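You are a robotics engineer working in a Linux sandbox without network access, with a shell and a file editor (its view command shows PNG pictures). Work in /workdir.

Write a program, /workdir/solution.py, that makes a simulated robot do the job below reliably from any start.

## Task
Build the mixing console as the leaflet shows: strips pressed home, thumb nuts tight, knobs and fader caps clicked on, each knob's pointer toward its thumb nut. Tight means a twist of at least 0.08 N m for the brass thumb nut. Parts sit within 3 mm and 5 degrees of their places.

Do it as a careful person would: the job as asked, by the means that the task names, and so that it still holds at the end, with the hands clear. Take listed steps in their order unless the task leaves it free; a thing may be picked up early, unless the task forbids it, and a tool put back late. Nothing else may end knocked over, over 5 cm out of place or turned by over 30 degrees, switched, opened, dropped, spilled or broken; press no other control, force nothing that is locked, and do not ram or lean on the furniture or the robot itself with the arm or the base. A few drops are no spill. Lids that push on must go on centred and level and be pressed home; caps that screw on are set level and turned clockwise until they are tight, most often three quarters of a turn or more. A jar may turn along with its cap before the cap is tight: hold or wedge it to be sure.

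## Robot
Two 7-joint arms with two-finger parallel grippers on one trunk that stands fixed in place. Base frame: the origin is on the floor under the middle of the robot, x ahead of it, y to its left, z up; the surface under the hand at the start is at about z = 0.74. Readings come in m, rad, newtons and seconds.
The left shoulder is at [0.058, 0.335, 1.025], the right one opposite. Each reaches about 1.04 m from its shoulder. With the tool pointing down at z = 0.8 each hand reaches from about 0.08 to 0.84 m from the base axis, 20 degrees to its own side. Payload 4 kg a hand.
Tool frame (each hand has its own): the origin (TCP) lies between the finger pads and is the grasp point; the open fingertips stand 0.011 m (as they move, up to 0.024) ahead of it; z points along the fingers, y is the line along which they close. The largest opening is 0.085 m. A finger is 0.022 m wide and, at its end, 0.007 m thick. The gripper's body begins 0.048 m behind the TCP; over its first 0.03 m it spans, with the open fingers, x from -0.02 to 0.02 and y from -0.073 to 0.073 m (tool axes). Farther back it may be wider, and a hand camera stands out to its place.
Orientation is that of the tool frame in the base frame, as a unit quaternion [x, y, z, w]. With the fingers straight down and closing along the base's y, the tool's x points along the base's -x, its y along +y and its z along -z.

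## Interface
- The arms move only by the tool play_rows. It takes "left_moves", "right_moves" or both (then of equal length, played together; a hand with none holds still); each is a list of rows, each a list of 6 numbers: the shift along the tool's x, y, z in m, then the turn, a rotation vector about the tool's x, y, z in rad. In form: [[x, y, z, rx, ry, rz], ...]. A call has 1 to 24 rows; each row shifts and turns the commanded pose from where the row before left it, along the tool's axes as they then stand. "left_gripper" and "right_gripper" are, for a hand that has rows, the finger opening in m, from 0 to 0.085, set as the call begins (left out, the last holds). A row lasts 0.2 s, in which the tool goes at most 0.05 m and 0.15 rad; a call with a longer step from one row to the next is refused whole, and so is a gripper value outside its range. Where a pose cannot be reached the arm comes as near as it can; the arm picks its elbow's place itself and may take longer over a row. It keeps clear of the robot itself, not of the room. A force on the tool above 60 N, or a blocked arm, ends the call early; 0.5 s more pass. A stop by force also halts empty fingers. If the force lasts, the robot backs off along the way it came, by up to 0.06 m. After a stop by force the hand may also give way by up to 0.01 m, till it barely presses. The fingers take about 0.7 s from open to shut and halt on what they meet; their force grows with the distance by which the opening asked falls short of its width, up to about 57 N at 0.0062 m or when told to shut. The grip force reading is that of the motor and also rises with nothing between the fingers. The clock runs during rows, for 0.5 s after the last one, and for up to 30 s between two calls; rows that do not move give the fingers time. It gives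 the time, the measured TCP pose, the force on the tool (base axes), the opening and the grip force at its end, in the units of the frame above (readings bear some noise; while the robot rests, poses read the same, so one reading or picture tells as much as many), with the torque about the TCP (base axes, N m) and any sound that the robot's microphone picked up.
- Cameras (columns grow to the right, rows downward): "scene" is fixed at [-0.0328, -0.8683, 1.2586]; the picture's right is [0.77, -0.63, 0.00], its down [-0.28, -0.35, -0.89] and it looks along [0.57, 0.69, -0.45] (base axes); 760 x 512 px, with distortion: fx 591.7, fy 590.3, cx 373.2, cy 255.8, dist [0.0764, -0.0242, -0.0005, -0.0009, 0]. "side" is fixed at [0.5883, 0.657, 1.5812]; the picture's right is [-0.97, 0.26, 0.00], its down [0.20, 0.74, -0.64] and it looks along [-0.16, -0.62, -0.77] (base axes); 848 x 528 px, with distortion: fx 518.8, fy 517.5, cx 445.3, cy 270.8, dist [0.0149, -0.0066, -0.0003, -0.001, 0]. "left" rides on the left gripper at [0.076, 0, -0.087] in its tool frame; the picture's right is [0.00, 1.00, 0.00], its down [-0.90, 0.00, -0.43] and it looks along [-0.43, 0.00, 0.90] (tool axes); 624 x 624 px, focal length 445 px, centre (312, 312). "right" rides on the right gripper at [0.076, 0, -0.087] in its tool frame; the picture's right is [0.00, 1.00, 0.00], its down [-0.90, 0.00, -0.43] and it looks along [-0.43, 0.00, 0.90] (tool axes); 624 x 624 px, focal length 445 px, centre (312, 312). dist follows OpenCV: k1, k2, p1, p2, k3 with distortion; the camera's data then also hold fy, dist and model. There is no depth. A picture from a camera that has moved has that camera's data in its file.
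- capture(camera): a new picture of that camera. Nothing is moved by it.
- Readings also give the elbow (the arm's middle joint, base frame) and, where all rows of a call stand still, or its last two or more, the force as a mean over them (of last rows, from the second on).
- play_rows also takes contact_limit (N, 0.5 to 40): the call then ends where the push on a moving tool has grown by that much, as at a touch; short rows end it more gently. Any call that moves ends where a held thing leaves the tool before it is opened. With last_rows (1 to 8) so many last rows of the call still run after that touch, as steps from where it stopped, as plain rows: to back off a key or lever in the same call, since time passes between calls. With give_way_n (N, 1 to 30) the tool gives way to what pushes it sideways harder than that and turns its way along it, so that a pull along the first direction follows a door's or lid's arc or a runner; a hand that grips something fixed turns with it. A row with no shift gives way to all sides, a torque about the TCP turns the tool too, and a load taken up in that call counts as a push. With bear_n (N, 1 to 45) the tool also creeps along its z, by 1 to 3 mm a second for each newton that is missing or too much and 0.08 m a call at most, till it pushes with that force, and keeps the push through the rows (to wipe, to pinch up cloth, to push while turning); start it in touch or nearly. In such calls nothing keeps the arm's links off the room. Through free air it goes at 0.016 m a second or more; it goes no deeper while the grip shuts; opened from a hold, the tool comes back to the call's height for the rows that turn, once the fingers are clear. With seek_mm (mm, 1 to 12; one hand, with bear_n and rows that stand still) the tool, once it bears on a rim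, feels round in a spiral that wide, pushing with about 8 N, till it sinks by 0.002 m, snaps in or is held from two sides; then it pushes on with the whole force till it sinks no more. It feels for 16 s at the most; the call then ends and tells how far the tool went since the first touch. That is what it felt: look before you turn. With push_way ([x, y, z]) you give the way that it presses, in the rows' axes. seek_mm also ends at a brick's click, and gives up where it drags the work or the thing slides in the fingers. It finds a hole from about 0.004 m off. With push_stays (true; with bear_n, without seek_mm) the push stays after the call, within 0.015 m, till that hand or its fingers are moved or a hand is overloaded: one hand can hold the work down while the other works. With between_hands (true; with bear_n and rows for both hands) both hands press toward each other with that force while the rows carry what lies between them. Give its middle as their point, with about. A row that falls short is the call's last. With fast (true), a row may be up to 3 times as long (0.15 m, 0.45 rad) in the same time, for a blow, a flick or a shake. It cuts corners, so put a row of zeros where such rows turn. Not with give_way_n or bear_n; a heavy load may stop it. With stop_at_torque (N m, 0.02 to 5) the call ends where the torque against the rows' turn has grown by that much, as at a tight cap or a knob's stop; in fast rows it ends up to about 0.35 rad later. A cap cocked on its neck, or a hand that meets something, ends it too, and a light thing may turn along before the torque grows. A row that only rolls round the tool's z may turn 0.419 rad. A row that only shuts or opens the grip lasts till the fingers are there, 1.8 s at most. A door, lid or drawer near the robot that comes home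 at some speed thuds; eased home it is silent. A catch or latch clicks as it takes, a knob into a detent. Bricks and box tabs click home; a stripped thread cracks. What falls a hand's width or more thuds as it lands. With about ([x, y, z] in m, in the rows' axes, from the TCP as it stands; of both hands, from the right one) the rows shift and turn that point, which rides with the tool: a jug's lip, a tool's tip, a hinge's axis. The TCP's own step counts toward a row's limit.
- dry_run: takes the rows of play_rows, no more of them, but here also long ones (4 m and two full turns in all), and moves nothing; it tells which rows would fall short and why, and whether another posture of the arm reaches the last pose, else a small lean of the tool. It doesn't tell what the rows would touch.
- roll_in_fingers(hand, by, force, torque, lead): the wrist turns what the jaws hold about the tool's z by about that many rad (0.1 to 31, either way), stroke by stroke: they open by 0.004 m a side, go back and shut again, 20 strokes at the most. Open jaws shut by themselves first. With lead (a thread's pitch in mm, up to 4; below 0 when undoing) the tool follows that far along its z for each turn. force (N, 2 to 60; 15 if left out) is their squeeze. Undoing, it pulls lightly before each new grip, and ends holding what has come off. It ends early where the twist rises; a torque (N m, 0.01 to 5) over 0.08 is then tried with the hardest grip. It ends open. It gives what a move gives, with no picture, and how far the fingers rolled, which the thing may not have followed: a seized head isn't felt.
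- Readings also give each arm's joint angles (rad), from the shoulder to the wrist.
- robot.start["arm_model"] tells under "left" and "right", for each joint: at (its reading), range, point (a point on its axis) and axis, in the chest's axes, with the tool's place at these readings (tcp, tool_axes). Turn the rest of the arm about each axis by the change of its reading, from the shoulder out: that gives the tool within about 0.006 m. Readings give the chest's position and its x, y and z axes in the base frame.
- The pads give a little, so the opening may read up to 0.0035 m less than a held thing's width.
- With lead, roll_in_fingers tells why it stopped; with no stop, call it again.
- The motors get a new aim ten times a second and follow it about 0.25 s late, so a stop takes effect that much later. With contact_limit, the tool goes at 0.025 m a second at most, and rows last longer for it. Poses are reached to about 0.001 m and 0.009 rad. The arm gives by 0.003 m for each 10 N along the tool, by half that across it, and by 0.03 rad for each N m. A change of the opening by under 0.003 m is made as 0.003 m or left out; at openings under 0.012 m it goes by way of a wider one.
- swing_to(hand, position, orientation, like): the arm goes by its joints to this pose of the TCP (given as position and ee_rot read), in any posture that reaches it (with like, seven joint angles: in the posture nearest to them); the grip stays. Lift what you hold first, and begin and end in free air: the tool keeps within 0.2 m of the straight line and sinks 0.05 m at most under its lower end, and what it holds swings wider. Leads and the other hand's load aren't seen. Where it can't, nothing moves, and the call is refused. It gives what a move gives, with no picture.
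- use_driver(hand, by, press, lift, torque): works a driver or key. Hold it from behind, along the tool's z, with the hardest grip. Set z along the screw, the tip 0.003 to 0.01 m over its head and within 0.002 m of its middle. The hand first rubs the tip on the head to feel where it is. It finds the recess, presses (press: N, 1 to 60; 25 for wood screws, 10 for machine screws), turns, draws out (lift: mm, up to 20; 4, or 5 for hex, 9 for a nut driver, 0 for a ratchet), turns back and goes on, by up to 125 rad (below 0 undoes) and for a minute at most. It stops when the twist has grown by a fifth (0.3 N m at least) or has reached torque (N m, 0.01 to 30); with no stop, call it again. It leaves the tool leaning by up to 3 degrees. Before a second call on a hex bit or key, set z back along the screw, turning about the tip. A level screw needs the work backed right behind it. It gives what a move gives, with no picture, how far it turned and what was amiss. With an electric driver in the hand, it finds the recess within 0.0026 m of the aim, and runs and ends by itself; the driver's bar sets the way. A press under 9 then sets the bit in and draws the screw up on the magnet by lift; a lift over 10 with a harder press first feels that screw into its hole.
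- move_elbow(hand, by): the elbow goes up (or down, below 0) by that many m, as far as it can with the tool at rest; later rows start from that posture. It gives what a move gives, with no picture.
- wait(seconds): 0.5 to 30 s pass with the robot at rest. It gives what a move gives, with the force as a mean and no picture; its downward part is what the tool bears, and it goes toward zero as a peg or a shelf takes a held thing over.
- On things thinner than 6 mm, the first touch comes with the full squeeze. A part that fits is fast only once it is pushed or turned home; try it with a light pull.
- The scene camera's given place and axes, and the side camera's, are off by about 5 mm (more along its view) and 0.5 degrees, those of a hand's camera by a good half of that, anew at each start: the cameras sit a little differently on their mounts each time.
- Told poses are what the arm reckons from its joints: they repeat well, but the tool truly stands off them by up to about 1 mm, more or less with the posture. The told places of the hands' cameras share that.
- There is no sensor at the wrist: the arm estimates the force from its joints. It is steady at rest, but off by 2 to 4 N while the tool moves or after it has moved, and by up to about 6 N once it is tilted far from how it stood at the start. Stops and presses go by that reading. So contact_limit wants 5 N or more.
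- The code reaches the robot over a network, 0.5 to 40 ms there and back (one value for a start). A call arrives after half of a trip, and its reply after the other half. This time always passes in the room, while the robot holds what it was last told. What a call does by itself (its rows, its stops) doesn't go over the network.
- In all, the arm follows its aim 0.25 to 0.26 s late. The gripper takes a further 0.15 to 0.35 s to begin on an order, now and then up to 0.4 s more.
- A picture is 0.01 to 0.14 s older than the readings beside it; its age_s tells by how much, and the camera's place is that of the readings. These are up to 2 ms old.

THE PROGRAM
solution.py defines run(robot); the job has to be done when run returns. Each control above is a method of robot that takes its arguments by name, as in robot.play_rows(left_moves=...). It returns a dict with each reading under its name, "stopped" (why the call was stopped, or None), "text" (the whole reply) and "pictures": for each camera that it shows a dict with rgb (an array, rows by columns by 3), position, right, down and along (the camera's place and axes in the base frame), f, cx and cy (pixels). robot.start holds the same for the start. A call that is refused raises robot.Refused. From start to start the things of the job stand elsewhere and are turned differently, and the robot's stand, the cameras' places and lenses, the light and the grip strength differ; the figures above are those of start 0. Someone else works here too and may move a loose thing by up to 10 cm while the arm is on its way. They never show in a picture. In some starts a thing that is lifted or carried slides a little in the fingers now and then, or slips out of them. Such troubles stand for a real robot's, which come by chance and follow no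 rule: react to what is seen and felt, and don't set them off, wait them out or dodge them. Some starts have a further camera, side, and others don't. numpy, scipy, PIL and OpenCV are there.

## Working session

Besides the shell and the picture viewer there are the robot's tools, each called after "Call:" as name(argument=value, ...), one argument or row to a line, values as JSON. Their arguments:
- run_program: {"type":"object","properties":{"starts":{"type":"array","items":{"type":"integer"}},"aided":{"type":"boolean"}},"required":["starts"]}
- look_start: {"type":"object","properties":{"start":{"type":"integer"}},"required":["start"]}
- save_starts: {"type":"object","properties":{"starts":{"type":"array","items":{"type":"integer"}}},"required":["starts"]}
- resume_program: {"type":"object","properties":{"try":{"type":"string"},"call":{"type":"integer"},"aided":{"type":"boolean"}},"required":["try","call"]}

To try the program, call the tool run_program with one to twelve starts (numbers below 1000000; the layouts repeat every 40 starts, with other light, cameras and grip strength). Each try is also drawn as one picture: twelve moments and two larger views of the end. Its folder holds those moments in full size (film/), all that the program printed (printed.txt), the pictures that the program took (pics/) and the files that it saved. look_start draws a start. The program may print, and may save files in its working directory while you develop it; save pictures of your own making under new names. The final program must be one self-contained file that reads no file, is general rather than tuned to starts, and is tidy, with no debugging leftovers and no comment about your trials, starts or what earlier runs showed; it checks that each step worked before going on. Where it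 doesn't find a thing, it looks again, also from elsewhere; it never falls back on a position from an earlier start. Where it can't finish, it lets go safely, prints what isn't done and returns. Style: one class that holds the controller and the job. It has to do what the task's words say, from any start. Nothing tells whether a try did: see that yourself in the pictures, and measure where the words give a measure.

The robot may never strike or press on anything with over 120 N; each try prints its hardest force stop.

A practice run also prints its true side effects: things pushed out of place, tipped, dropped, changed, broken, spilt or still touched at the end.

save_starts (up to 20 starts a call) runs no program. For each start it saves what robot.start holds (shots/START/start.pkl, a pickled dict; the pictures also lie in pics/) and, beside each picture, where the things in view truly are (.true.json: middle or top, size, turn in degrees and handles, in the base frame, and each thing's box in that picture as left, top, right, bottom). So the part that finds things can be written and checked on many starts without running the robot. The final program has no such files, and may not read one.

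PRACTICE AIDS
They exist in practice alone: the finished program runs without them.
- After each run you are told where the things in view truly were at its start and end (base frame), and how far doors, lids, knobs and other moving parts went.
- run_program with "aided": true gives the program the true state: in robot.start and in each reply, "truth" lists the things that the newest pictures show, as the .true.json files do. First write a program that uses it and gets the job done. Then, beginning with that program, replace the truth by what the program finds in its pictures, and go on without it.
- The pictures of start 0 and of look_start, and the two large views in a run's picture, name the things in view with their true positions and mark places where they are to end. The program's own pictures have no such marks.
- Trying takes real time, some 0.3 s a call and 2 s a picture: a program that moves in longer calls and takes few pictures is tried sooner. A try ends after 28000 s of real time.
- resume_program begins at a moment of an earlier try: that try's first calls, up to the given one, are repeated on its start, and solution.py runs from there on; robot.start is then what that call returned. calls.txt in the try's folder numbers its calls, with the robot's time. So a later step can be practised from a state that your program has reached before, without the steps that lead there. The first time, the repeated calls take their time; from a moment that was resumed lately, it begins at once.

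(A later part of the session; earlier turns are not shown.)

```bash
cd /workdir; cat src/a_shapes.py src/b_vision.py
```

```text
"""Builds the mixing console: strips, thumb nuts, large knobs, small knobs, fader caps.

Every thing is a small set of boxes and cylinders.  These shapes serve to find the things in
the hand cameras' pictures, to measure their poses from their edges, and to keep the hands clear.
"""
from functools import lru_cache, reduce
from itertools import combinations, islice, product
from types import SimpleNamespace

import cv2
import numpy as np
from scipy.ndimage import maximum_filter1d
from scipy.spatial.transform import Rotation

MM = 0.001
TABLE_Z = 0.74
UP = np.array([0.0, 0.0, 1.0])
HANDS = ("left", "right")

TABLE, RED, YELLOW, GREEN, BLUE, GREY, WOOD, DARK, BLACK, WHITE, BRASS, STEEL, MIRROR, PAPER, HAND = range(15)
COLOURS = {RED: "red", YELLOW: "yellow", GREEN: "green", BLUE: "blue"}
# Brightness, red/green and blue/green of each paint, as logarithms relative to the table top.
TONES = np.array([
    [0.0, 0.0, 0.0], [-0.7, 0.9, 0.15], [-0.2, 0.0, -0.7], [-0.7, -0.68, -0.17], [-0.7, -0.5, 0.7],
    [-0.1, -0.12, 0.27], [-0.7, 0.2, 0.05], [-1.0, -0.12, 0.27], [-1.7, -0.1, 0.25],
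    [0.1, -0.12, 0.25], [-0.3, 0.15, -0.75], [-0.3, -0.1, 0.22], [-0.4, -0.05, 0.1],
    [0.1, -0.12, 0.25], [-1.7, -0.1, 0.25]])

# The console's frame: x across the bays, y toward the studs.  A strip's frame has the same axes.
BAY_X = {RED: -90.0, YELLOW: -48.0, GREEN: -6.0, BLUE: 36.0}
STRIP_Y, STRIP_Z, TAB_Y = 9.25, 10.0, -23.0
PLATE_TOP = 43.2
DECK_Z = TABLE_Z + (STRIP_Z + PLATE_TOP) * MM
STRIP_LIE = np.radians(84)
STEPS = ("strip", "nut", "large knob", "small knob", "cap")
# Per small part: its place along the strip, the height of its underside there, its width, its height.
PARTS = {
    "nut": SimpleNamespace(y=76.0, z=43.3, width=20.4, height=15.0),
    "large knob": SimpleNamespace(y=41.2, z=45.0, width=22.0, height=17.8),
    "small knob": SimpleNamespace(y=9.0, z=45.0, width=16.0, height=17.8),
    "cap": SimpleNamespace(y=-67.0, z=44.5, width=14.0, height=15.8),
}
LEAFLET_WIDTH, LEAFLET_LEAN = 0.42, 0.44


def rotation(vector):
    return cv2.Rodrigues(np.array(vector, float))[0]


def rotation_vector(matrix):
    return Rotation.from_matrix(matrix).as_rotvec()


def yawed(angle):
    return rotation(UP * angle)


def unit(vector):
    return vector / np.maximum(np.linalg.norm(vector, axis=-1, keepdims=True), 1e-12)


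def wrapped(angle):
    return (angle + np.pi) % (2 * np.pi) - np.pi


def pose(axes=np.eye(3), origin=(0.0, 0.0, 0.0)):
    matrix = np.eye(4)
    matrix[:3, :3], matrix[:3, 3] = axes, origin
    return matrix


def shifted(frame, shift):
    return pose(frame[:3, :3], frame[:3, 3] + shift)


def inverse(frame):
    return pose(frame[:3, :3].T, -frame[:3, :3].T @ frame[:3, 3])


def apply(frame, points):
    return points @ frame[:3, :3].T + frame[:3, 3]


def box(x, y, z, paint, is_round=False):
    """A solid from its ranges in mm: centre, half sizes, whether it is round about z, paint."""
    ranges = np.array([x, y, z], float) * MM
    return [*ranges.mean(1), *np.ptp(ranges, axis=1) / 2, is_round, paint]


def around(middle, size):
    return middle - size / 2, middle + size / 2


def disc(x, y, diameter, z, paint):
    return box(around(x, diameter), around(y, diameter), z, paint, True)


def console_solids():
    solids = [box((-112, 112), (-101, 101.7), (0, 49.9), DARK), box((58.1, 112), (-81.1, 99.7), (50, 53), GREY),
              box((-126, -112), (-104, 104.5), (0, 57), WOOD), box((112, 126), (-104, 104.5), (0, 57), WOOD)]
    for y in (40.3, 76.4):
        solids += [box((62, 108), around(y, 29.8), (53, 55.1), BLACK), box((64.7, 105.2), around(y, 24.4), (55.1, 55.3), WHITE)]
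    for colour, x in BAY_X.items():
        solids += [box(around(x, 35.1), (-71.75, 59.75), (49.9, 50), BLACK),
                   box(around(x, 36.3), (-98.9, -84.55), (50, 50.5), colour),
                   disc(x, STRIP_Y + PARTS["nut"].y, 5.8, (50, 63), STEEL)]
    return solids


def strip_solids(colour):
    solids = [box(around(0, 33), (-79.4, 48.6), (0, 40.4), MIRROR),
              box(around(0, 41.1), (-90, 90), (40.4, PLATE_TOP), GREY),
              box((-20.65, -15.45), (-90.15, 60.2), (PLATE_TOP, PLATE_TOP + 0.2), colour),
              box((15.45, 20.65), (-90.15, 60.2), (PLATE_TOP, PLATE_TOP + 0.2), colour),
              box(around(0, 6.4), around(TAB_Y, 23), (PLATE_TOP, 64.7), colour),
              box(around(0, 2.3), (-85, -41), (PLATE_TOP, PLATE_TOP + 0.2), BLACK),
              box(around(0, 7.8), around(PARTS["cap"].y, 13.9), (PLATE_TOP, 44.6), BLACK),
              box(around(0, 3), around(PARTS["cap"].y, 8), (44.6, 53), MIRROR)]
    return solids + [disc(0, PARTS[kind].y, 6, (PLATE_TOP, 55), MIRROR) for kind in ("large knob", "small knob")]


def part_solids(kind, colour):
    width, top = PARTS[kind].width, PARTS[kind].height
    if kind == "nut":
        return [disc(0, 0, width, (2.6, top - 0.3), BRASS), disc(0, 0, 14, (0, 2.6), BRASS),
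                disc(0, 0, 6.2, (-0.05, top), BLACK)]
    mark = BLACK if colour == YELLOW else WHITE
    if kind == "cap":
        return [box(around(0, width), around(0, 23.8), (0, top), colour),
                box(around(0, 12.4), around(0, 2), (top, top + 0.2), mark),
                box(around(0, 3.6), around(0, 8.6), (-0.05, 0), BLACK)]
    return [disc(0, 0, width, (0, top - 1.2), colour), disc(0, 0, width - 0.8, (top - 1.2, top), colour),
            box(around(0, 2), (0.8, width / 2 - 0.6), (top, top + 0.4), mark), disc(0, 0, 6.2, (-0.05, 0), BLACK)]


def leaflet_solids():
    """The board, and in steps the stand behind it."""
    return [box(around(0, LEAFLET_WIDTH / MM), (38 * step, 38 * step + 38), (18 * step, 297 - 32 * step), PAPER)
            for step in range(6)]


def tip_reach(opening):
    """How far the fingertips stand ahead of the tool's origin."""
    return (np.sqrt(57.15 ** 2 - (opening / MM / 2 - 5.8) ** 2) - 32.8) * MM


def hand_solids(opening):
    tip, inner = tip_reach(opening) / MM, opening / MM / 2
    solids = [box((-20, 20), around(0, max(132, 2 * inner + 62)), (-78, -48), HAND),
              disc(0, 0, 92, (-150, -68), HAND), disc(0, 0, 100, (-310, -150), HAND),
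              disc(0, 0, 160, (-235, -165), HAND), box((30, 98), (-23, 23), (-125, -87), HAND)]
    for low, high, thick, half in ((0, 6, 8.5, 11), (6, 20, 12.5, 11), (20, 37, 17, 13.5),
                                   (37, 48, 31, 13.5), (48, tip + 48, 33, 19.5)):
        solids += [box((-half, half), (side * inner, side * (inner + thick)), (tip - high, tip - low), HAND)
                   for side in (-1, 1)]
    return solids


def outline_samples(solids, spacing):
    """Points on the solids' rims and edges, with the edges' directions."""
    points, tangents = [], []
    for solid in solids:
        centre, half = solid[:3], solid[3:6]
        levels = (-1, 1) if half[2] > 0.75 * MM else (1,)
        if solid[6]:
            angles = np.linspace(0, 2 * np.pi, max(12, int(2 * np.pi * half[0] / spacing)), endpoint=False)
            cos, sin, one = np.cos(angles), np.sin(angles), np.ones_like(angles)
            points += [centre + half * np.c_[cos, sin, level * one] for level in levels]
            tangents += [np.c_[-sin, cos, 0 * one]] * len(levels)
            continue
        for axis in range(3 if len(levels) == 2 else 2):
            count = max(1, int(2 * half[axis] / spacing))
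            run = np.outer((np.arange(count) + 0.5) * 2 / count - 1, np.eye(3)[axis])
            for signs in product((-1, 1), (-1, 1) if axis == 2 else levels):
                points.append(centre + half * (run + np.insert(signs, axis, 0)))
                tangents.append(np.tile(np.eye(3)[axis], (count, 1)))
    return np.vstack(points), np.vstack(tangents)


def surface_samples(solids):
    """Points all over the solids' surfaces, closer together on thin solids."""
    points = []
    for solid in solids:
        half = solid[3:6]
        spacing = np.clip(np.sort(half)[1] * 0.6, 5 * MM, 18 * MM)
        grid = np.array(list(product(*(np.linspace(-1, 1, int(np.ceil(2 * h / spacing)) + 1) for h in half))))
        grid = grid[np.abs(grid).max(1) > 0.999]
        if solid[6]:
            grid[:, :2] = unit(grid[:, :2]) * np.abs(grid[:, :2]).max(1, keepdims=True)
        points.append(solid[:3] + half * grid)
    return np.vstack(points)


@lru_cache(maxsize=None)
def shape(kind, variant=None):
    """The shape of a kind of thing; the variant is its colour, or a hand's opening."""
    builders = {"console": console_solids, "leaflet": leaflet_solids,
                "strip": lambda: strip_solids(variant), "hand": lambda: hand_solids(variant)}
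    solids = np.array(builders[kind]() if kind in builders else part_solids(kind, variant), float)
    low, high = (solids[:, :3] - solids[:, 3:6]).min(0), (solids[:, :3] + solids[:, 3:6]).max(0)
    edges, tangents = outline_samples(solids, np.clip(np.max(high - low) / 65, 0.8 * MM, 5 * MM))
    return SimpleNamespace(solids=solids, centre=(low + high) / 2, half=(high - low) / 2, edges=edges,
                           tangents=tangents, corners=np.array(list(product(*zip(low, high)))),
                           surface=surface_samples(solids[solids[:, 5] > 0.5 * MM]))


def seat_of(kind, bay):
    """Where a part of this bay belongs, in the console's frame."""
    y, z = (0, 0) if kind == "strip" else (PARTS[kind].y, PARTS[kind].z)
    return pose(origin=np.array([BAY_X[bay], STRIP_Y + y, STRIP_Z + z]) * MM)


def make_thing(kind, colour, frame):
    return SimpleNamespace(kind=kind, colour=colour, frame=frame, shape=shape(kind, colour), sure=True, doubt=0.0)


def moved(thing, frame):
    return SimpleNamespace(**{**vars(thing), "frame": frame})


def hue(kind, colour):
    """The colour by which a kind of part shows in the pictures."""
    return YELLOW if kind == "nut" else colour


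def middle(thing):
    return apply(thing.frame, thing.shape.centre)


def turned(thing, turn, pivot, shift=0):
    """A thing after a turn (a rotation vector) about a point, and a shift."""
    return moved(thing, pose(rotation(turn), pivot - rotation(turn) @ pivot + shift) @ thing.frame)


def handle(thing):
    """The point that the fingers go for: a strip's tab, or a small part's middle."""
    return apply(thing.frame, np.array([0, TAB_Y, 54]) * MM) if thing.kind == "strip" else middle(thing)


def undersides(kind):
    """The directions in a part's frame that may point down when it rests, the upright one first."""
    if kind == "strip":
        return [rotation([0, lie, 0]) @ -UP for lie in (0, STRIP_LIE, -STRIP_LIE)]
    return [-UP, *np.eye(3)[0 if kind == "cap" else 1:]]


def lying_on(underside):
    """The least turn that makes a direction point down."""
    return rotation(unit(np.cross(UP, underside) + [1e-9, 0, 0]) * np.arccos(np.clip(-underside[2], -1, 1)))


def is_upright(thing):
    return thing.frame[2, 2] > 0.98


def clearance(thing):
    """How high a thing's lowest point is over the table."""
    return apply(thing.frame, thing.shape.surface)[:, 2].min() - TABLE_Z


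def resting(kind, colour, axes, place, level=TABLE_Z):
    """A thing with these axes that rests on a level surface with its middle over the place."""
    form = shape(kind, colour)
    origin = np.r_[place[:2] - axes[:2] @ form.centre, level - np.min(form.surface @ axes[2])]
    return make_thing(kind, colour, pose(axes, origin))


def ray_lengths(origin, rays, centres, halves, rounds):
    """How far each ray goes until it enters each solid; infinite where it misses."""
    offset = origin - centres
    slope = 1 / np.where(np.abs(rays) < 1e-9, 1e-9, rays)[:, None]
    mid, span = -offset * slope, halves * np.abs(slope)
    enter, leave = (mid - span).max(2), (mid + span).min(2)
    if np.any(rounds):
        flat, off = rays[:, :2], offset[rounds, :2]
        square = np.maximum((flat ** 2).sum(1, keepdims=True), 1e-12)
        closest = -(flat @ off.T) / square
        chord = closest ** 2 - ((off ** 2).sum(1) - halves[rounds, 0] ** 2) / square
        root = np.sqrt(np.abs(chord)) * np.sign(chord)
        enter[:, rounds] = np.maximum(enter[:, rounds], closest - root)
        leave[:, rounds] = np.minimum(leave[:, rounds], closest + root)
    return np.where((enter <= leave) & (enter > 0), enter, np.inf)


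def cast(eye, rays, things):
    """For each ray: its length to the first hit, the paint there, and which thing it is (-1: table)."""
    length = np.where(rays[:, 2] < -1e-3, (TABLE_Z - 0.5 * MM - eye[2]) / np.minimum(rays[:, 2], -1e-3), 9.0)
    paint, owner = np.full(len(rays), TABLE), np.full(len(rays), -1)
    for index, thing in enumerate(things):
        form, axes = thing.shape, thing.frame[:3, :3]
        origin, local = (eye - thing.frame[:3, 3]) @ axes, rays @ axes
        toward = form.centre - origin
        near = np.flatnonzero(toward @ toward - np.maximum(local @ toward, 0) ** 2 <= form.half @ form.half)
        if len(near):
            solids = form.solids
            lengths = ray_lengths(origin, local[near], solids[:, :3], solids[:, 3:6], solids[:, 6] > 0)
            first, shortest = lengths.argmin(1), lengths.min(1)
            closer = shortest < length[near]
            hit = near[closer]
            length[hit], paint[hit], owner[hit] = shortest[closer], solids[first[closer], 7], index
    return length, paint, owner


def distance_to(points, things, limit=0.03):
    """The least distance of any of the points from the things, or the limit if that is less."""
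    least = limit
    for thing in things:
        form = thing.shape
        local = (points - thing.frame[:3, 3]) @ thing.frame[:3, :3]
        local = local[(np.abs(local - form.centre) < form.half + max(least, 0)).all(1)]
        if len(local):
            solids = form.solids
            offset = np.abs(local[:, None] - solids[:, :3])
            rounds = solids[:, 6] > 0
            offset[:, rounds, 0], offset[:, rounds, 1] = np.hypot(offset[:, rounds, 0], offset[:, rounds, 1]), 0
            gap = offset - solids[:, 3:6]
            least = min(least, np.min(np.linalg.norm(np.maximum(gap, 0), axis=2) + np.minimum(gap.max(2), 0)))
    return least


# Seeing

# Typical tones (red/green, blue/green) of each kind of pixel, in light, sheen and shade.
SWATCHES = ((TABLE, 0.0, 0.0), (TABLE, 0.08, -0.14), (GREY, -0.12, 0.27), (WOOD, 0.22, 0.07),
            (RED, 0.9, 0.13), (RED, 0.52, 0.17), (YELLOW, 0.0, -0.55), (YELLOW, 0.15, -0.7),
            (GREEN, -0.6, -0.12), (GREEN, -0.42, 0.03), (BLUE, -0.5, 0.7), (BLUE, -0.36, 0.55))


def tones_of(rgb):
    logs = np.log(rgb + 10.0)
    return np.stack([logs.mean(-1), logs[..., 0] - logs[..., 1], logs[..., 2] - logs[..., 1]], -1)


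def told_camera(picture):
    left, _, right = np.linalg.svd(np.array([picture["right"], picture["down"], picture["along"]]).T)
    return pose(left @ right, picture["position"])


def table_tone(pictures):
    """The table top's tone in one camera: that of most of the bright, warm pixels in its middle."""
    tones = np.vstack([tones_of(p["rgb"][150:375:3, ::3].astype(np.float32)).reshape(-1, 3) for p in pictures])
    tones = tones[(tones[:, 2] < -0.15) & (tones[:, 0] > np.median(tones[:, 0]) - 0.15)]
    return np.median(tones, axis=0)


def make_view(picture, mount, tone, hand):
    """A picture with its camera's pose, each pixel's tone and sort, and the hand that shows in it."""
    rgb = picture["rgb"].astype(np.float32)
    smooth = tones_of(cv2.GaussianBlur(rgb, (0, 0), 0.7)) - tone
    swatches = np.array(SWATCHES)
    nearest = ((smooth[..., None, 1:] - swatches[:, 1:]) ** 2).sum(-1).argmin(-1)
    sorts = swatches[nearest, 0].astype(np.uint8)
    sorts[np.isin(sorts, (TABLE, GREY)) & (smooth[..., 0] < -0.75)] = DARK
    return SimpleNamespace(rgb=rgb, tones=smooth, sorts=sorts, frame=told_camera(picture) @ mount, hand=hand,
                           focal=picture["f"], centre=np.array([picture["cx"], picture["cy"]]) - 0.5,
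                           size=np.array(rgb.shape[1::-1]))


def project(view, points):
    local = (points - view.frame[:3, 3]) @ view.frame[:3, :3]
    return local[..., :2] / np.maximum(local[..., 2:], 1e-3) * view.focal + view.centre


def rays_through(view, pixels):
    flat = (pixels - view.centre) / view.focal
    return unit(np.concatenate([flat, np.ones_like(flat[..., :1])], -1)) @ view.frame[:3, :3].T


def on_level(view, pixels, height):
    rays, eye = rays_through(view, pixels), view.frame[:3, 3]
    return eye + rays * (height - eye[2]) / np.minimum(rays[..., 2:], -1e-3)


def inside(view, pixels, margin=0):
    return ((pixels >= margin) & (pixels <= view.size - 1 - margin)).all(-1)


def sample(image, pixels):
    pixels = pixels.astype(np.float32)
    return cv2.remap(image, pixels[..., 0], pixels[..., 1], cv2.INTER_LINEAR, borderMode=cv2.BORDER_REPLICATE)


def visible_share(view, thing, others):
    """The share of a thing that is in the picture and not behind other things or the fingers."""
    eye, points = view.frame[:3, 3], apply(thing.frame, thing.shape.surface[::3])
    length = cast(eye, unit(points - eye), [view.hand, *others])[0]
    return np.mean(inside(view, project(view, points), 2) & (length > np.linalg.norm(points - eye, axis=1) - 2 * MM))


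def contour(thing, eye):
    """A thing's edge points and their directions, with the sides of its cylinders as the eye sees them."""
    form, local_eye = thing.shape, apply(inverse(thing.frame), eye)
    points, tangents = [form.edges], [form.tangents]
    for solid in form.solids[(form.solids[:, 6] > 0) & (form.solids[:, 5] > 3 * MM)]:
        toward = local_eye[:2] - solid[:2]
        spread = np.arccos(min(1.0, solid[3] / np.linalg.norm(toward)))
        run = np.outer(np.linspace(-0.8, 0.8, 8) * solid[5], UP)
        for angle in np.arctan2(toward[1], toward[0]) + np.array([-spread, spread]):
            points.append(solid[:3] + solid[3] * np.array([np.cos(angle), np.sin(angle), 0]) + run)
            tangents.append(np.tile(UP, (len(run), 1)))
    return apply(thing.frame, np.vstack(points)), np.vstack(tangents) @ thing.frame[:3, :3].T


def find_edges(view, group, others, reach):
    """Looks across each visible edge of some things for the change of paint that belongs there."""
    eye = view.frame[:3, 3]
    points, tangents = (np.vstack(a) for a in zip(*(contour(thing, eye) for thing in group)))
    pixels = project(view, points)
    along = unit(project(view, points + 0.1 * MM * tangents) - pixels)
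    keep = inside(view, pixels, reach + 3)
    points, pixels, along = points[keep], pixels[keep], along[keep]
    across = along[:, ::-1] * [1, -1]
    scene = [*group, view.hand, *others]
    probes = pixels + np.array([0.0, -1.0, 1.0, -4.0, 4.0])[:, None, None] * across
    length, paint, _ = (a.reshape(5, -1) for a in cast(eye, rays_through(view, probes.reshape(-1, 2)), scene))
    expected = (TONES[paint[2]] - TONES[paint[1]]) * [0.4, 1, 1]
    keep = ((length[0] > np.linalg.norm(points - eye, axis=1) - 0.7 * MM) & (paint != HAND).all(0)
            & ~np.isin(paint[1:3], (WOOD, MIRROR)).any(0) & (np.linalg.norm(expected, axis=1) > 0.19))
    points, pixels, along, across, expected = (a[keep] for a in (points, pixels, along, across, expected))
    if len(points) == 0:
        return SimpleNamespace(points=points, across=across, found=pixels, good=keep[keep])
    steps = np.arange(-reach - 1, reach + 1.01, 0.5)
    line = pixels[:, None] + steps[:, None] * across[:, None]
    rgb = sum(sample(view.rgb, line + side * along[:, None]) for side in (-1, 0, 1)) / 3
    tones = tones_of(rgb) * [0.4, 1, 1]
    change = tones[:, 4:] - tones[:, :-4]
    wanted = np.einsum("nsk,nk->ns", change, unit(expected))
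    agreement = np.clip(wanted / (np.linalg.norm(change, axis=2) + 0.02), 0, 1)
    sharpness = np.linalg.norm(rgb[:, 3:-1] - rgb[:, 1:-3], axis=2)
    steps, rows = steps[2:-2], np.arange(len(points))
    response = np.sqrt(np.maximum(wanted, 0) * sharpness) * agreement * np.exp(-0.5 * (steps / reach) ** 2)
    best = response.argmax(1)
    window = np.abs(steps - steps[best, None]) <= 1.5
    weight = np.maximum(sharpness - 0.5 * np.max(sharpness * window, axis=1, keepdims=True), 0) * window + 1e-9 * window
    offset = (weight * steps).sum(1) / weight.sum(1)
    good = (wanted[rows, best] > np.maximum(0.04, 0.1 * np.linalg.norm(expected, axis=1))) & (np.abs(offset) < reach - 0.4)
    return SimpleNamespace(points=points, across=across, found=pixels + offset[:, None] * across, good=good)


def fit_edges(views, group, others, slack, reaches=(10, 5, 3), axes=np.eye(3), mount_slack=(0,) * 6):
    """Moves a group of things as one until their edges lie on those in the views.

    The slack tells how far it may be off: three shifts and three turns along the given axes.
    With mount_slack the views' common camera mount is corrected too.  The result holds the first
    thing's frame, that correction, and the number and share of the edge points that agree.
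    """
    pivot = middle(group[0])
    stiffness = np.diag(1 / (np.r_[slack, mount_slack] + 1e-7) ** 2)
    state = np.zeros(12)

    def placed():
        turn = rotation(axes @ state[3:6])
        motion = pose(turn, pivot + axes @ state[:3] - turn @ pivot)
        mount = pose(rotation(state[9:]), state[6:9])
        return motion, mount, [moved(view, view.frame @ mount) for view in views]

    for reach in reaches:
        motion, mount, cameras = placed()
        edges = [find_edges(view, [moved(t, motion @ t.frame) for t in group], others, reach) for view in cameras]
        anchors = [apply(inverse(motion), e.points[e.good]) for e in edges]
        for scale in (reach / 2, reach / 4, reach / 6, reach / 6):
            motion, mount, cameras = placed()
            rows, errors = [], []
            for view, edge, anchor in zip(cameras, edges, anchors):
                points, across, turn = apply(motion, anchor), edge.across[edge.good], view.frame[:3, :3]
                local = (points - view.frame[:3, 3]) @ turn
                pull = np.c_[across, -(across * local[:, :2]).sum(1) / local[:, 2]] * view.focal / local[:, 2:]
                push = pull @ turn.T
                rows.append(np.c_[push @ axes, np.cross(points - pivot, push) @ axes, -pull, -np.cross(local, pull)])
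                errors.append(((edge.found[edge.good] - project(view, points)) * across).sum(1))
            rows, errors = np.vstack(rows), np.concatenate(errors)
            weighted = rows.T * (0.5 / (1 + (errors / scale) ** 2))
            normal = weighted @ rows + stiffness
            state += np.linalg.solve(normal, weighted @ errors - stiffness @ state)
    motion, mount, _ = placed()
    count = int(np.sum(np.abs(errors) < 1.2))
    return SimpleNamespace(frame=motion @ group[0].frame, mount=mount, count=count, shift=state[:6],
                           share=count / max(1, sum(len(e.points) for e in edges)),
                           doubt=np.sqrt(np.diag(np.linalg.inv(normal)))[:6])
```

```bash
cd /workdir; cat src/c_find.py
```

```text
# How strongly a pixel of each sort (table, own colour, other colour, grey, wood, dark) speaks for a paint.
EVIDENCE = {GREY: (-1.5, -1, -2, 1.5, -1, 0.4), MIRROR: (-0.3, -1, -2, 1.2, -1, 0.5), STEEL: (-0.5, -1, -1, 1, -1, 0),
            WOOD: (-1, -2, -2, -1, 2, 0), DARK: (-2, -1, -1, -0.3, -0.5, 1), BLACK: (-1, -0.3, -0.3, 0.3, -0.3, 1),
            WHITE: (0, -1, -1, 0.5, -1, -1), **{colour: (-2, 5, -3, -1, -1, -0.7) for colour in COLOURS}}


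@lru_cache(maxsize=None)
def evidence_table():
    table = np.zeros((HAND + 1, DARK + 1))
    for paint, (plain, own, other, *rest) in EVIDENCE.items():
        table[paint] = [plain, *(own if colour == paint else other for colour in COLOURS), *rest]
    return table


def patch(view, points, count):
    """About so many pixels, in a grid that covers the points as the view shows them."""
    pixels = project(view, points)
    low, high = np.clip(pixels.min(0), 0, view.size - 1), np.clip(pixels.max(0), 0, view.size - 1)
    step = max(0.7, np.sqrt(np.prod(high - low) / count))
    grid = np.meshgrid(*(np.arange(a, b + 0.01, step) for a, b in zip(low, high)))
    return np.stack(grid, -1), step


def scorer(view, points, others, count=2500):
    """A function that tells how well a thing near the points explains the view, in square centimetres."""
    pixels, step = patch(view, points, count)
    eye, pixels = view.frame[:3, 3], pixels.reshape(-1, 2)
    rays, sorts = rays_through(view, pixels), view.sorts[tuple(np.round(pixels).astype(int).T[::-1])]
    free_length, behind, _ = cast(eye, rays, [view.hand, *others])
    table = evidence_table()

    def score(thing):
        length, paint, owner = cast(eye, rays, [thing])
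        shown = (owner == 0) & (length < free_length) & (behind != PAPER)
        gain = table[paint[shown], sorts[shown]] - np.maximum(table[behind[shown], sorts[shown]], 0)
        return float(gain @ (length[shown] * step / view.focal * 100) ** 2)
    return score


def cube(centre, half):
    return centre + np.array(list(product((-1, 1), repeat=3))) * half


def blobs(mask):
    """The patches in a mask: their outlines, areas, centres, and the middles of their thickest parts."""
    mask = cv2.morphologyEx(mask.astype(np.uint8), cv2.MORPH_CLOSE, np.ones((3, 3), np.uint8))
    found = []
    for outline in cv2.findContours(mask, cv2.RETR_EXTERNAL, cv2.CHAIN_APPROX_SIMPLE)[0]:
        if cv2.contourArea(outline) < 25:
            continue
        moments = cv2.moments(cv2.convexHull(outline))
        left, top, width, height = cv2.boundingRect(outline)
        depth = cv2.distanceTransform(np.pad(mask[top:top + height, left:left + width], 1), cv2.DIST_L2, 3)
        found.append(SimpleNamespace(
            outline=outline[:, 0].astype(float), area=moments["m00"], thickness=2 * depth.max(),
            centre=np.array([moments["m10"], moments["m01"]]) / moments["m00"],
            core=np.argwhere(depth >= 0.75 * depth.max()).mean(0)[::-1] + [left - 1, top - 1]))
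    return found


def scale_at(view, point):
    """The size in m of a pixel at a point."""
    return (point - view.frame[:3, 3]) @ view.frame[:3, 2] / view.focal


def find_console(views):
    """The console, from any two of its coloured bay labels that lie the right way apart."""
    guesses = []
    for view in views:
        labels = [(colour, on_level(view, blob.centre, TABLE_Z + 50.5 * MM), blob.area)
                  for colour in COLOURS for blob in blobs(view.sorts == colour)]
        labels = [(colour, place) for colour, place, area in labels if 250e-6 < area * scale_at(view, place) ** 2 < 800e-6]
        for (first, a), (second, b) in combinations(labels, 2):
            if first != second and abs(np.linalg.norm(b - a) - (BAY_X[second] - BAY_X[first]) * MM) < 5 * MM:
                axes = yawed(np.arctan2(b[1] - a[1], b[0] - a[0]))
                label = np.array([(BAY_X[first] + BAY_X[second]) / 2, -91.7, 50.5]) * MM
                guess = make_thing("console", None, pose(axes, (a + b) / 2 - axes @ label))
                guesses.append((scorer(view, apply(guess.frame, guess.shape.corners), [])(guess), guess))
    score, console = max(guesses, key=lambda guess: guess[0], default=(0, None))
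    return console if score > 100 else None


def find_leaflet(views, others):
    """The leaflet, from the line along which its white board stands on the table."""
    cell, half = 4 * MM, 170
    plan = np.stack([*np.meshgrid(*[np.arange(-half, half + 1) * cell] * 2), np.full((2 * half + 1,) * 2, TABLE_Z)], -1)
    plan[..., 0] += 0.7
    total, seen = np.zeros(plan.shape[:2], np.float32), np.zeros(plan.shape[:2], np.float32)
    for view in views:
        pixels, eye = project(view, plan), view.frame[:3, 3]
        shown = inside(view, pixels)
        shown[shown] = cast(eye, unit(plan[shown] - eye), [view.hand, *others])[2] < 0
        white = (view.sorts == GREY) & (view.tones[..., 0] > -0.45)
        total += shown * sample(white.astype(np.float32) - (view.sorts == TABLE), pixels)
        seen += shown
    whiteness, best = total / np.maximum(seen, 1), (1.1, None)
    x, y = np.meshgrid(*[np.arange(-65, 66) * cell] * 2)
    for yaw in np.radians(np.arange(-180, 0.1, 1.5)):
        across, back = np.abs(x * np.cos(yaw) + y * np.sin(yaw)), y * np.cos(yaw) - x * np.sin(yaw)
        board = (across < LEAFLET_WIDTH / 2) & (np.abs(back - 0.008) < 0.008)
        front = (across < LEAFLET_WIDTH / 2) & (np.abs(back + 0.008) < 0.008)
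        beside = (np.abs(across - LEAFLET_WIDTH / 2 - 0.02) < 0.02) & (np.abs(back - 0.008) < 0.008)
        pattern = (board / board.sum() - 0.4 * front / front.sum() - 0.6 * beside / beside.sum()).astype(np.float32)
        _, score, _, (column, row) = cv2.minMaxLoc(cv2.filter2D(whiteness, -1, pattern, borderType=cv2.BORDER_CONSTANT))
        if score > best[0]:
            best = score, make_thing("leaflet", None, pose(yawed(yaw) @ rotation([-LEAFLET_LEAN, 0, 0]), plan[row, column]))
    return best[1]


def stray_masks(view, others):
    """For each colour: the pixels that show it although none of the known things accounts for that."""
    grid = np.stack(np.meshgrid(*(np.arange(1.0, size, 3) for size in view.size)), -1)
    paints = cast(view.frame[:3, 3], rays_through(view, grid.reshape(-1, 2)), [view.hand, *others])[1]
    paints = np.kron(paints.reshape(grid.shape[:2]), np.ones((3, 3), int))[:view.size[1], :view.size[0]]
    bridge = int(np.clip(9 * MM / scale_at(view, on_level(view, view.centre, DECK_Z)), 3, 31)) | 1
    masks = {}
    for colour in COLOURS:
        known = np.isin(paints, (colour, PAPER, BRASS if colour == YELLOW else colour))
        known |= (paints == WOOD) & (view.tones[..., 1] < 0.7) & (colour == RED)
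        stray = (view.sorts == colour) & (cv2.dilate(known.astype(np.uint8), np.ones((7, 7), np.uint8)) == 0)
        stray = cv2.morphologyEx(stray.astype(np.uint8), cv2.MORPH_OPEN, np.ones((2, 2), np.uint8))
        stray = cv2.morphologyEx(stray, cv2.MORPH_CLOSE, cv2.getStructuringElement(cv2.MORPH_ELLIPSE, (bridge, bridge)))
        masks[colour] = (stray > 0) & (view.sorts == colour)
    return masks


def level_under(view, pixel, height, console):
    """The level on which a thing lies that shows at a pixel with a point this high: the table or the console."""
    local = apply(inverse(console.frame), on_level(view, pixel, DECK_Z + height))
    return DECK_Z if (np.abs(local - console.shape.centre) < console.shape.half)[:2].all() else TABLE_Z


def triangulate(views, colour, place, others):
    """The point near a place at which all views show the most of a stray colour; None if there is none."""
    span = np.arange(-0.05, 0.051, 2.5 * MM)
    grid = np.stack(np.meshgrid(place[0] + span, place[1] + span, TABLE_Z + 0.065 + 1.2 * span), -1).reshape(len(span), -1, 3)
    votes = 1.0
    for view in views:
        density = cv2.GaussianBlur(stray_masks(view, others)[colour].astype(np.float32), (0, 0), 5 * MM / scale_at(view, place))
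        votes = votes * (0.1 + sample(density, project(view, grid)))
    best = grid.reshape(-1, 3)[votes.argmax()]
    crest = (votes > 0.85 * votes.max()) & (np.linalg.norm(grid - best, axis=-1) < 0.02)
    return grid[crest].mean(0) if votes.max() ** (1 / len(views)) > 0.35 else None


def climb(thing, score, steps):
    """Moves a thing for as long as its score rises, by three shifts and three turns of these sizes at most."""
    best = score(thing)
    moves = np.kron(np.diag(steps)[np.flatnonzero(steps)], [[1], [-1]])
    for share in (1, 0.5, 0.25):
        for _ in range(4):
            before = best
            for move in moves * share:
                other = turned(thing, move[3:], handle(thing), move[:3])
                value = score(other)
                if value > best:
                    best, thing = value, other
            if best == before:
                break
    return thing


def end_for_end(strip):
    return turned(strip, np.pi * strip.frame[:3, 2], handle(strip))


def strip_scorer(views, place, others):
    scores = [scorer(view, cube(place, [0.125, 0.125, 0.05]), others, 3500) for view in views]
    return lambda strip: sum(score(strip) for score in scores)


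def strip_at(colour, axes, pixel, view, level):
    """A strip that rests on a level with its tab at a pixel."""
    strip = resting("strip", colour, axes, np.zeros(2), level)
    return moved(strip, shifted(strip.frame, on_level(view, pixel, handle(strip)[2]) - handle(strip)))


def best_strip(guesses, views, others, steps):
    """The best that some guesses of a strip's pose lead to, either way round, with its score."""
    found = []
    for strip in guesses:
        near = [view for view in views if inside(view, project(view, handle(strip)), -40)]
        score = strip_scorer(near, handle(strip), others)
        strip = climb(strip, score, steps)
        strip = max(strip, climb(end_for_end(strip), score, steps), key=score)
        found.append((score(strip), strip))
    return max(found, key=lambda guess: guess[0], default=(0, None))


def find_strip(views, colour, others):
    """A loose strip, from the patches of its colour that may be its tab; the others begin with the console."""
    guesses = []
    for view in views:
        for blob in blobs(stray_masks(view, others)[colour]):
            level = level_under(view, blob.core, 35 * MM, others[0])
            place = on_level(view, blob.core, level + 35 * MM)
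            near = view.sorts[tuple(np.round(patch(view, cube(place, 0.025), 400)[0]).astype(int).T[::-1])]
            if not 4 * MM < blob.thickness * scale_at(view, place) < 30 * MM or np.isin(near, (GREY, DARK)).mean() < 0.1:
                continue
            score = strip_scorer([view], place, others)
            for underside in undersides("strip"):
                strips = [strip_at(colour, yawed(yaw) @ lying_on(underside), blob.core, view, level)
                          for yaw in np.radians(range(0, 360, 12))]
                guesses.append(max(((score(strip), strip) for strip in strips), key=lambda guess: guess[0]))
    guesses = [strip for _, strip in sorted(guesses, key=lambda guess: -guess[0])[:4]]
    score, strip = best_strip(guesses, views, others, [4 * MM, 4 * MM, 0, 0, 0, 0.05])
    if score < 25:
        return None
    strip.sure = clearance(strip) < MM
    return strip


def inspect_strip(views, colour, place, others):
    """A strip in any pose with its tab near a place, from close views of it; None if there is none."""
    tab = triangulate(views, colour, place, others)
    if tab is None:
        return None
    guesses, score = [], strip_scorer(views, tab, others)
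    for yaw, pitch, lie in product(range(0, 360, 15), (-15, 0, 15), range(-84, 85, 28)):
        strip = make_thing("strip", colour, pose(Rotation.from_euler("ZXY", [yaw, pitch, lie], True).as_matrix()))
        guesses.append(moved(strip, shifted(strip.frame, tab - handle(strip))))
    value, strip = best_strip(sorted(guesses, key=score)[-4:], views, others, [3 * MM] * 3 + [0.08] * 3)
    fit = fit_edges(views, [strip], others, [0.004] * 3 + [0.06] * 3, (12, 8, 5, 3))
    return moved(strip, fit.frame) if value > 25 and fit.share > 0.4 else None


def examine_strip(view, strip, others):
    """A strip near its pose in the map, measured in a close view; None if it does not lie so."""
    fit = fit_edges([view], [strip], others, [0.006, 0.006, 0.001, 0.005, 0.005, 0.08], (16, 9, 5, 3))
    seen, score = moved(strip, fit.frame), strip_scorer([view], handle(strip), others)
    return seen if fit.share > 0.45 and fit.count > 60 and score(seen) > max(score(end_for_end(seen)), 0) else None


def faces(part, eye, rays):
    """For rays toward a small part: whether each hits it, the paint there, and the surface's normal."""
    solids, axes = part.shape.solids, part.frame[:3, :3]
    origin, local = (eye - part.frame[:3, 3]) @ axes, rays @ axes
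    lengths = ray_lengths(origin, local, solids[:, :3], solids[:, 3:6], solids[:, 6] > 0)
    first, length = solids[lengths.argmin(1)], lengths.min(1)
    hit = np.isfinite(length)
    offset = origin + local * np.where(hit, length, 0)[:, None] - first[:, :3]
    normal = np.sign(offset) * (np.abs(offset) > first[:, 3:6] - 1e-6)
    flank = (first[:, 6] > 0) & (normal[:, 2] == 0)
    normal[flank, :2] = offset[flank, :2] / first[flank, 3:4]
    return hit, first[:, 7], normal * hit[:, None]


def view_meter(view, centre, colour, others):
    """A function that tells how badly a small part at about this centre matches one view, from 0 up.

    The part's shading, its marks and each kind of ground are filled with the tones that suit them best.
    The share of the picture's variation that is then left counts, and so does a wrong hue.
    """
    pixels, step = patch(view, cube(centre, [0.016, 0.016, 0.012]), 1700)
    eye, rays = view.frame[:3, 3], rays_through(view, pixels.reshape(-1, 2))
    free_length, behind, _ = cast(eye, rays, [view.hand, *others])
    usable = free_length > np.linalg.norm(centre - eye) - 5 * MM
    if usable.sum() < 300:
        return lambda part: 1.0
    tones = sample(view.tones, pixels).reshape(-1, 3)[usable] * [0.3, 1, 1]
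    coloured = view.sorts[tuple(np.round(pixels.reshape(-1, 2)[usable]).astype(int).T[::-1])] == colour
    grounds = behind[:, None] == np.unique(behind[usable])

    def filled(regions):
        regions = regions.reshape(*pixels.shape[:2], -1).astype(np.float32)
        regions = cv2.GaussianBlur(regions, (0, 0), max(0.4, 1.1 / step)).reshape(len(rays), -1)[usable]
        return regions, np.linalg.solve(regions.T @ regions + 0.05 * np.eye(regions.shape[1]), regions.T @ tones)

    regions, fills = filled(grounds)
    variation = max(np.sum((regions @ fills - tones) ** 2), 1e-6)

    def mismatch(part):
        hit, paint, normal = faces(part, eye, rays)
        regions, fills = filled(np.c_[hit & (paint == WHITE), hit & (paint == BLACK), hit, normal, grounds & ~hit[:, None]])
        fills[:2] *= fills[:2, :1] * [[1], [-1]] > 0
        body = (regions[:, 2] > 0.9) & coloured
        if body.sum() < 0.15 * regions[:, 2].sum() + 5:
            return 1.0
        off_hue = np.abs(tones[body].mean(0) - TONES[part.colour or BRASS])[1] * (0.6 if colour == YELLOW else 0.1)
        return float(np.sum((regions @ fills - tones) ** 2) / variation + off_hue)
    return mismatch


def mismatch_meter(views, centre, colour, others):
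    meters = [view_meter(view, centre, colour, others) for view in views]
    return lambda part: sum(meter(part) for meter in meters) / len(meters)


def spun(part, angle):
    return moved(part, part.frame @ pose(yawed(angle)))


def aim_pointer(views, knob):
    """The knob, turned about its axis to where the views show its pointer."""
    form, turns, ridge = PARTS[knob.kind], np.radians(np.arange(0, 360, 3)), 0
    line = np.array([[side, form.width * share, form.height + 0.3] for side in (0, -2.2, 2.2)
                     for share in np.linspace(0.15, 0.38, 7)]) * MM
    points = np.array([apply(spun(knob, turn).frame, line) for turn in turns])
    contrast = unit(TONES[BLACK if knob.colour == YELLOW else WHITE] - TONES[knob.colour])
    for view in views:
        facing = max(0, unit(view.frame[:3, 3] - middle(knob)) @ knob.frame[:3, 2])
        marked = (sample(view.tones, project(view, points)) @ contrast).reshape(len(turns), 3, -1)
        ridge += facing * np.mean(marked[:, 0] - 0.5 * marked[:, 1:].mean(1) - 0.5 * marked[:, 1:].max(1), axis=1)
    return spun(knob, turns[ridge.argmax()])


def part_guesses(views, colour, kinds, place, level, others, postures=None):
    """For each kind of small part and each of its postures: the pose at a place that suits the views best."""
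    mismatch, guesses = mismatch_meter(views, place, colour, others), []
    adrift = len(views) > 1 and level > TABLE_Z
    for kind in kinds:
        for underside in undersides(kind)[:postures]:
            turns = kind == "cap" or underside[2] == 0
            parts = [resting(kind, None if kind == "nut" else colour, yawed(yaw) @ lying_on(underside), place, level)
                     for yaw in np.radians(range(0, 180, 15) if turns else [0])]
            steps = [MM, MM, MM * adrift, 0.12 * adrift, 0.12 * adrift, 0.12 * turns]
            part = min(parts, key=mismatch)
            for half_turn in range(2 if underside[2] == 0 else 1):
                part = climb(turned(part, np.pi * half_turn * UP, middle(part)), lambda other: -mismatch(other), steps)
                guess = aim_pointer(views, part) if "knob" in kind else part
                guess.doubt = mismatch(guess)
                guesses.append(guess)
    return sorted(guesses, key=lambda guess: guess.doubt)


def part_blobs(view, others):
    """The stray patches of colour that may be whole small parts; the others begin with the console."""
    found, eye = [], view.frame[:3, 3]
    for colour, mask in stray_masks(view, others).items():
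        for blob in blobs(mask):
            blob.colour, blob.level = colour, level_under(view, blob.centre, 9 * MM, others[0])
            blob.place = on_level(view, blob.centre, blob.level + 9 * MM)
            size = scale_at(view, blob.place)
            length, paint, owner = cast(eye, rays_through(view, blob.outline), [view.hand, *others])
            hidden = (length < np.linalg.norm(blob.place - eye) - 0.01) | (paint == BLACK) & (owner == 1)
            if (120e-6 < blob.area * size ** 2 < 1100e-6 and np.ptp(blob.outline, axis=0).max() * size < 45 * MM
                    and inside(view, blob.outline, 2).all() and hidden.mean() < 0.2 and on_table(blob.place)):
                found.append(blob)
    return found


def on_table(place):
    return 0.2 < place[0] < 1.15 and abs(place[1]) < 0.75


def identify(view, blob, kinds, others):
    """The small part that a view shows at a patch; it is sure if it plainly stands on the table."""
    part = part_guesses([view], blob.colour, kinds, blob.place, blob.level, others, 1)[0]
    part.sure = part.doubt < 0.3 and blob.level == TABLE_Z
    part.doubt += range_doubt(view, blob.place)
    return part


def range_doubt(view, place):
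    return 0.5 * np.linalg.norm(place - view.frame[:3, 3])


def inspect_part(views, colour, kinds, place, others):
    """A small part in any pose near a place, from close views of it; None if there is none."""
    centre = triangulate(views, colour, place, others)
    if centre is None:
        return None
    level = TABLE_Z if centre[2] < TABLE_Z + 0.02 else centre[2] - 9 * MM
    part = part_guesses(views, colour, kinds, centre, level, others)[0]
    if part.kind != "cap" and not is_upright(part):
        part = spun(part, np.arctan2(part.frame[2, 0], -part.frame[2, 1]))
    return part if part.doubt < 0.6 else None


def is_gone(view, part, things):
    """Whether a view shows that a loose part is no longer where the map has it."""
    others = [thing for thing in things if thing is not part]
    if not inside(view, project(view, middle(part))) or visible_share(view, part, others) < 0.75:
        return False
    if part.kind == "strip":
        return scorer(view, apply(part.frame, part.shape.corners), others)(part) < 0
    pixels = tuple(np.round(np.clip(project(view, apply(part.frame, part.shape.surface)), 0, view.size - 1)).astype(int).T[::-1])
    glaring = part.kind == "nut" and np.ptp(view.tones[pixels][:, 0]) > 0.8
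    return np.mean(view.sorts[pixels] == (part.colour or YELLOW)) < 0.08 and not glaring


def examine_part(view, part, kinds, others):
    """A small part near its pose in the map, measured in a close view; None if it does not lie so."""
    colour, place = part.colour or YELLOW, middle(part)
    if is_upright(part) and clearance(part) < MM:
        places = [blob.place for blob in part_blobs(view, others) if blob.colour == colour]
        places = [place] + [other for other in places if 2.5 * MM < np.linalg.norm(other - place) < 0.015]
        seen = min((part_guesses([view], colour, kinds, other, TABLE_Z, others)[0] for other in places), key=lambda p: p.doubt)
        if seen.kind != part.kind or not is_upright(seen) or seen.doubt > 0.45:
            return None
        turn = np.arctan2(*(seen.frame[:3, :2].T @ part.frame[:3, 0])[::-1])
        seen = spun(seen, {"nut": turn, "cap": np.pi * (abs(turn) > np.pi / 2)}.get(seen.kind, 0))
    else:
        mismatch = mismatch_meter([view], place, colour, others)
        seen = climb(part, lambda other: -mismatch(other), [MM, MM, 0, 0, 0, 0])
        if mismatch(seen) > 0.7:
            return None
    fit = fit_edges([view], [seen], others, [0.002, 0.002, 0, 0, 0, 0.1 * (seen.kind != "nut")], (5, 3))
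    return moved(part, fit.frame)


def repointed(view, part):
    """A knob turned to where a view shows its pointer, if that is far from where it was taken to be."""
    if "knob" not in part.kind:
        return part
    aimed = aim_pointer([view], part)
    return aimed if aimed.frame[:3, 0] @ part.frame[:3, 0] < np.cos(0.25) else part


def fit_in_hand(view, part, others):
    """Measures a held part, which may have shifted or turned a little between the fingers."""
    axes = view.hand.frame[:3, :3]
    if part.kind == "strip":
        return fit_edges([view], [part], others, [0.002, 0.001, 0.001, 0.01, 0.03, 0.01], (12, 6, 3), axes)
    turn = {"nut": 0, "cap": 0.01}.get(part.kind, 0.08)
    return fit_edges([view], [part], others, [0.002, 0.0005, 0, 0, 0, turn], (10, 5, 3), axes)


def fit_seated(view, part, others):
    """Measures a part that should be in its seat."""
    return fit_edges([view], [repointed(view, part)], others, [MM, MM, MM, 0, 0, 0.15 * (part.kind != "nut")], (8, 5, 3, 3))
```

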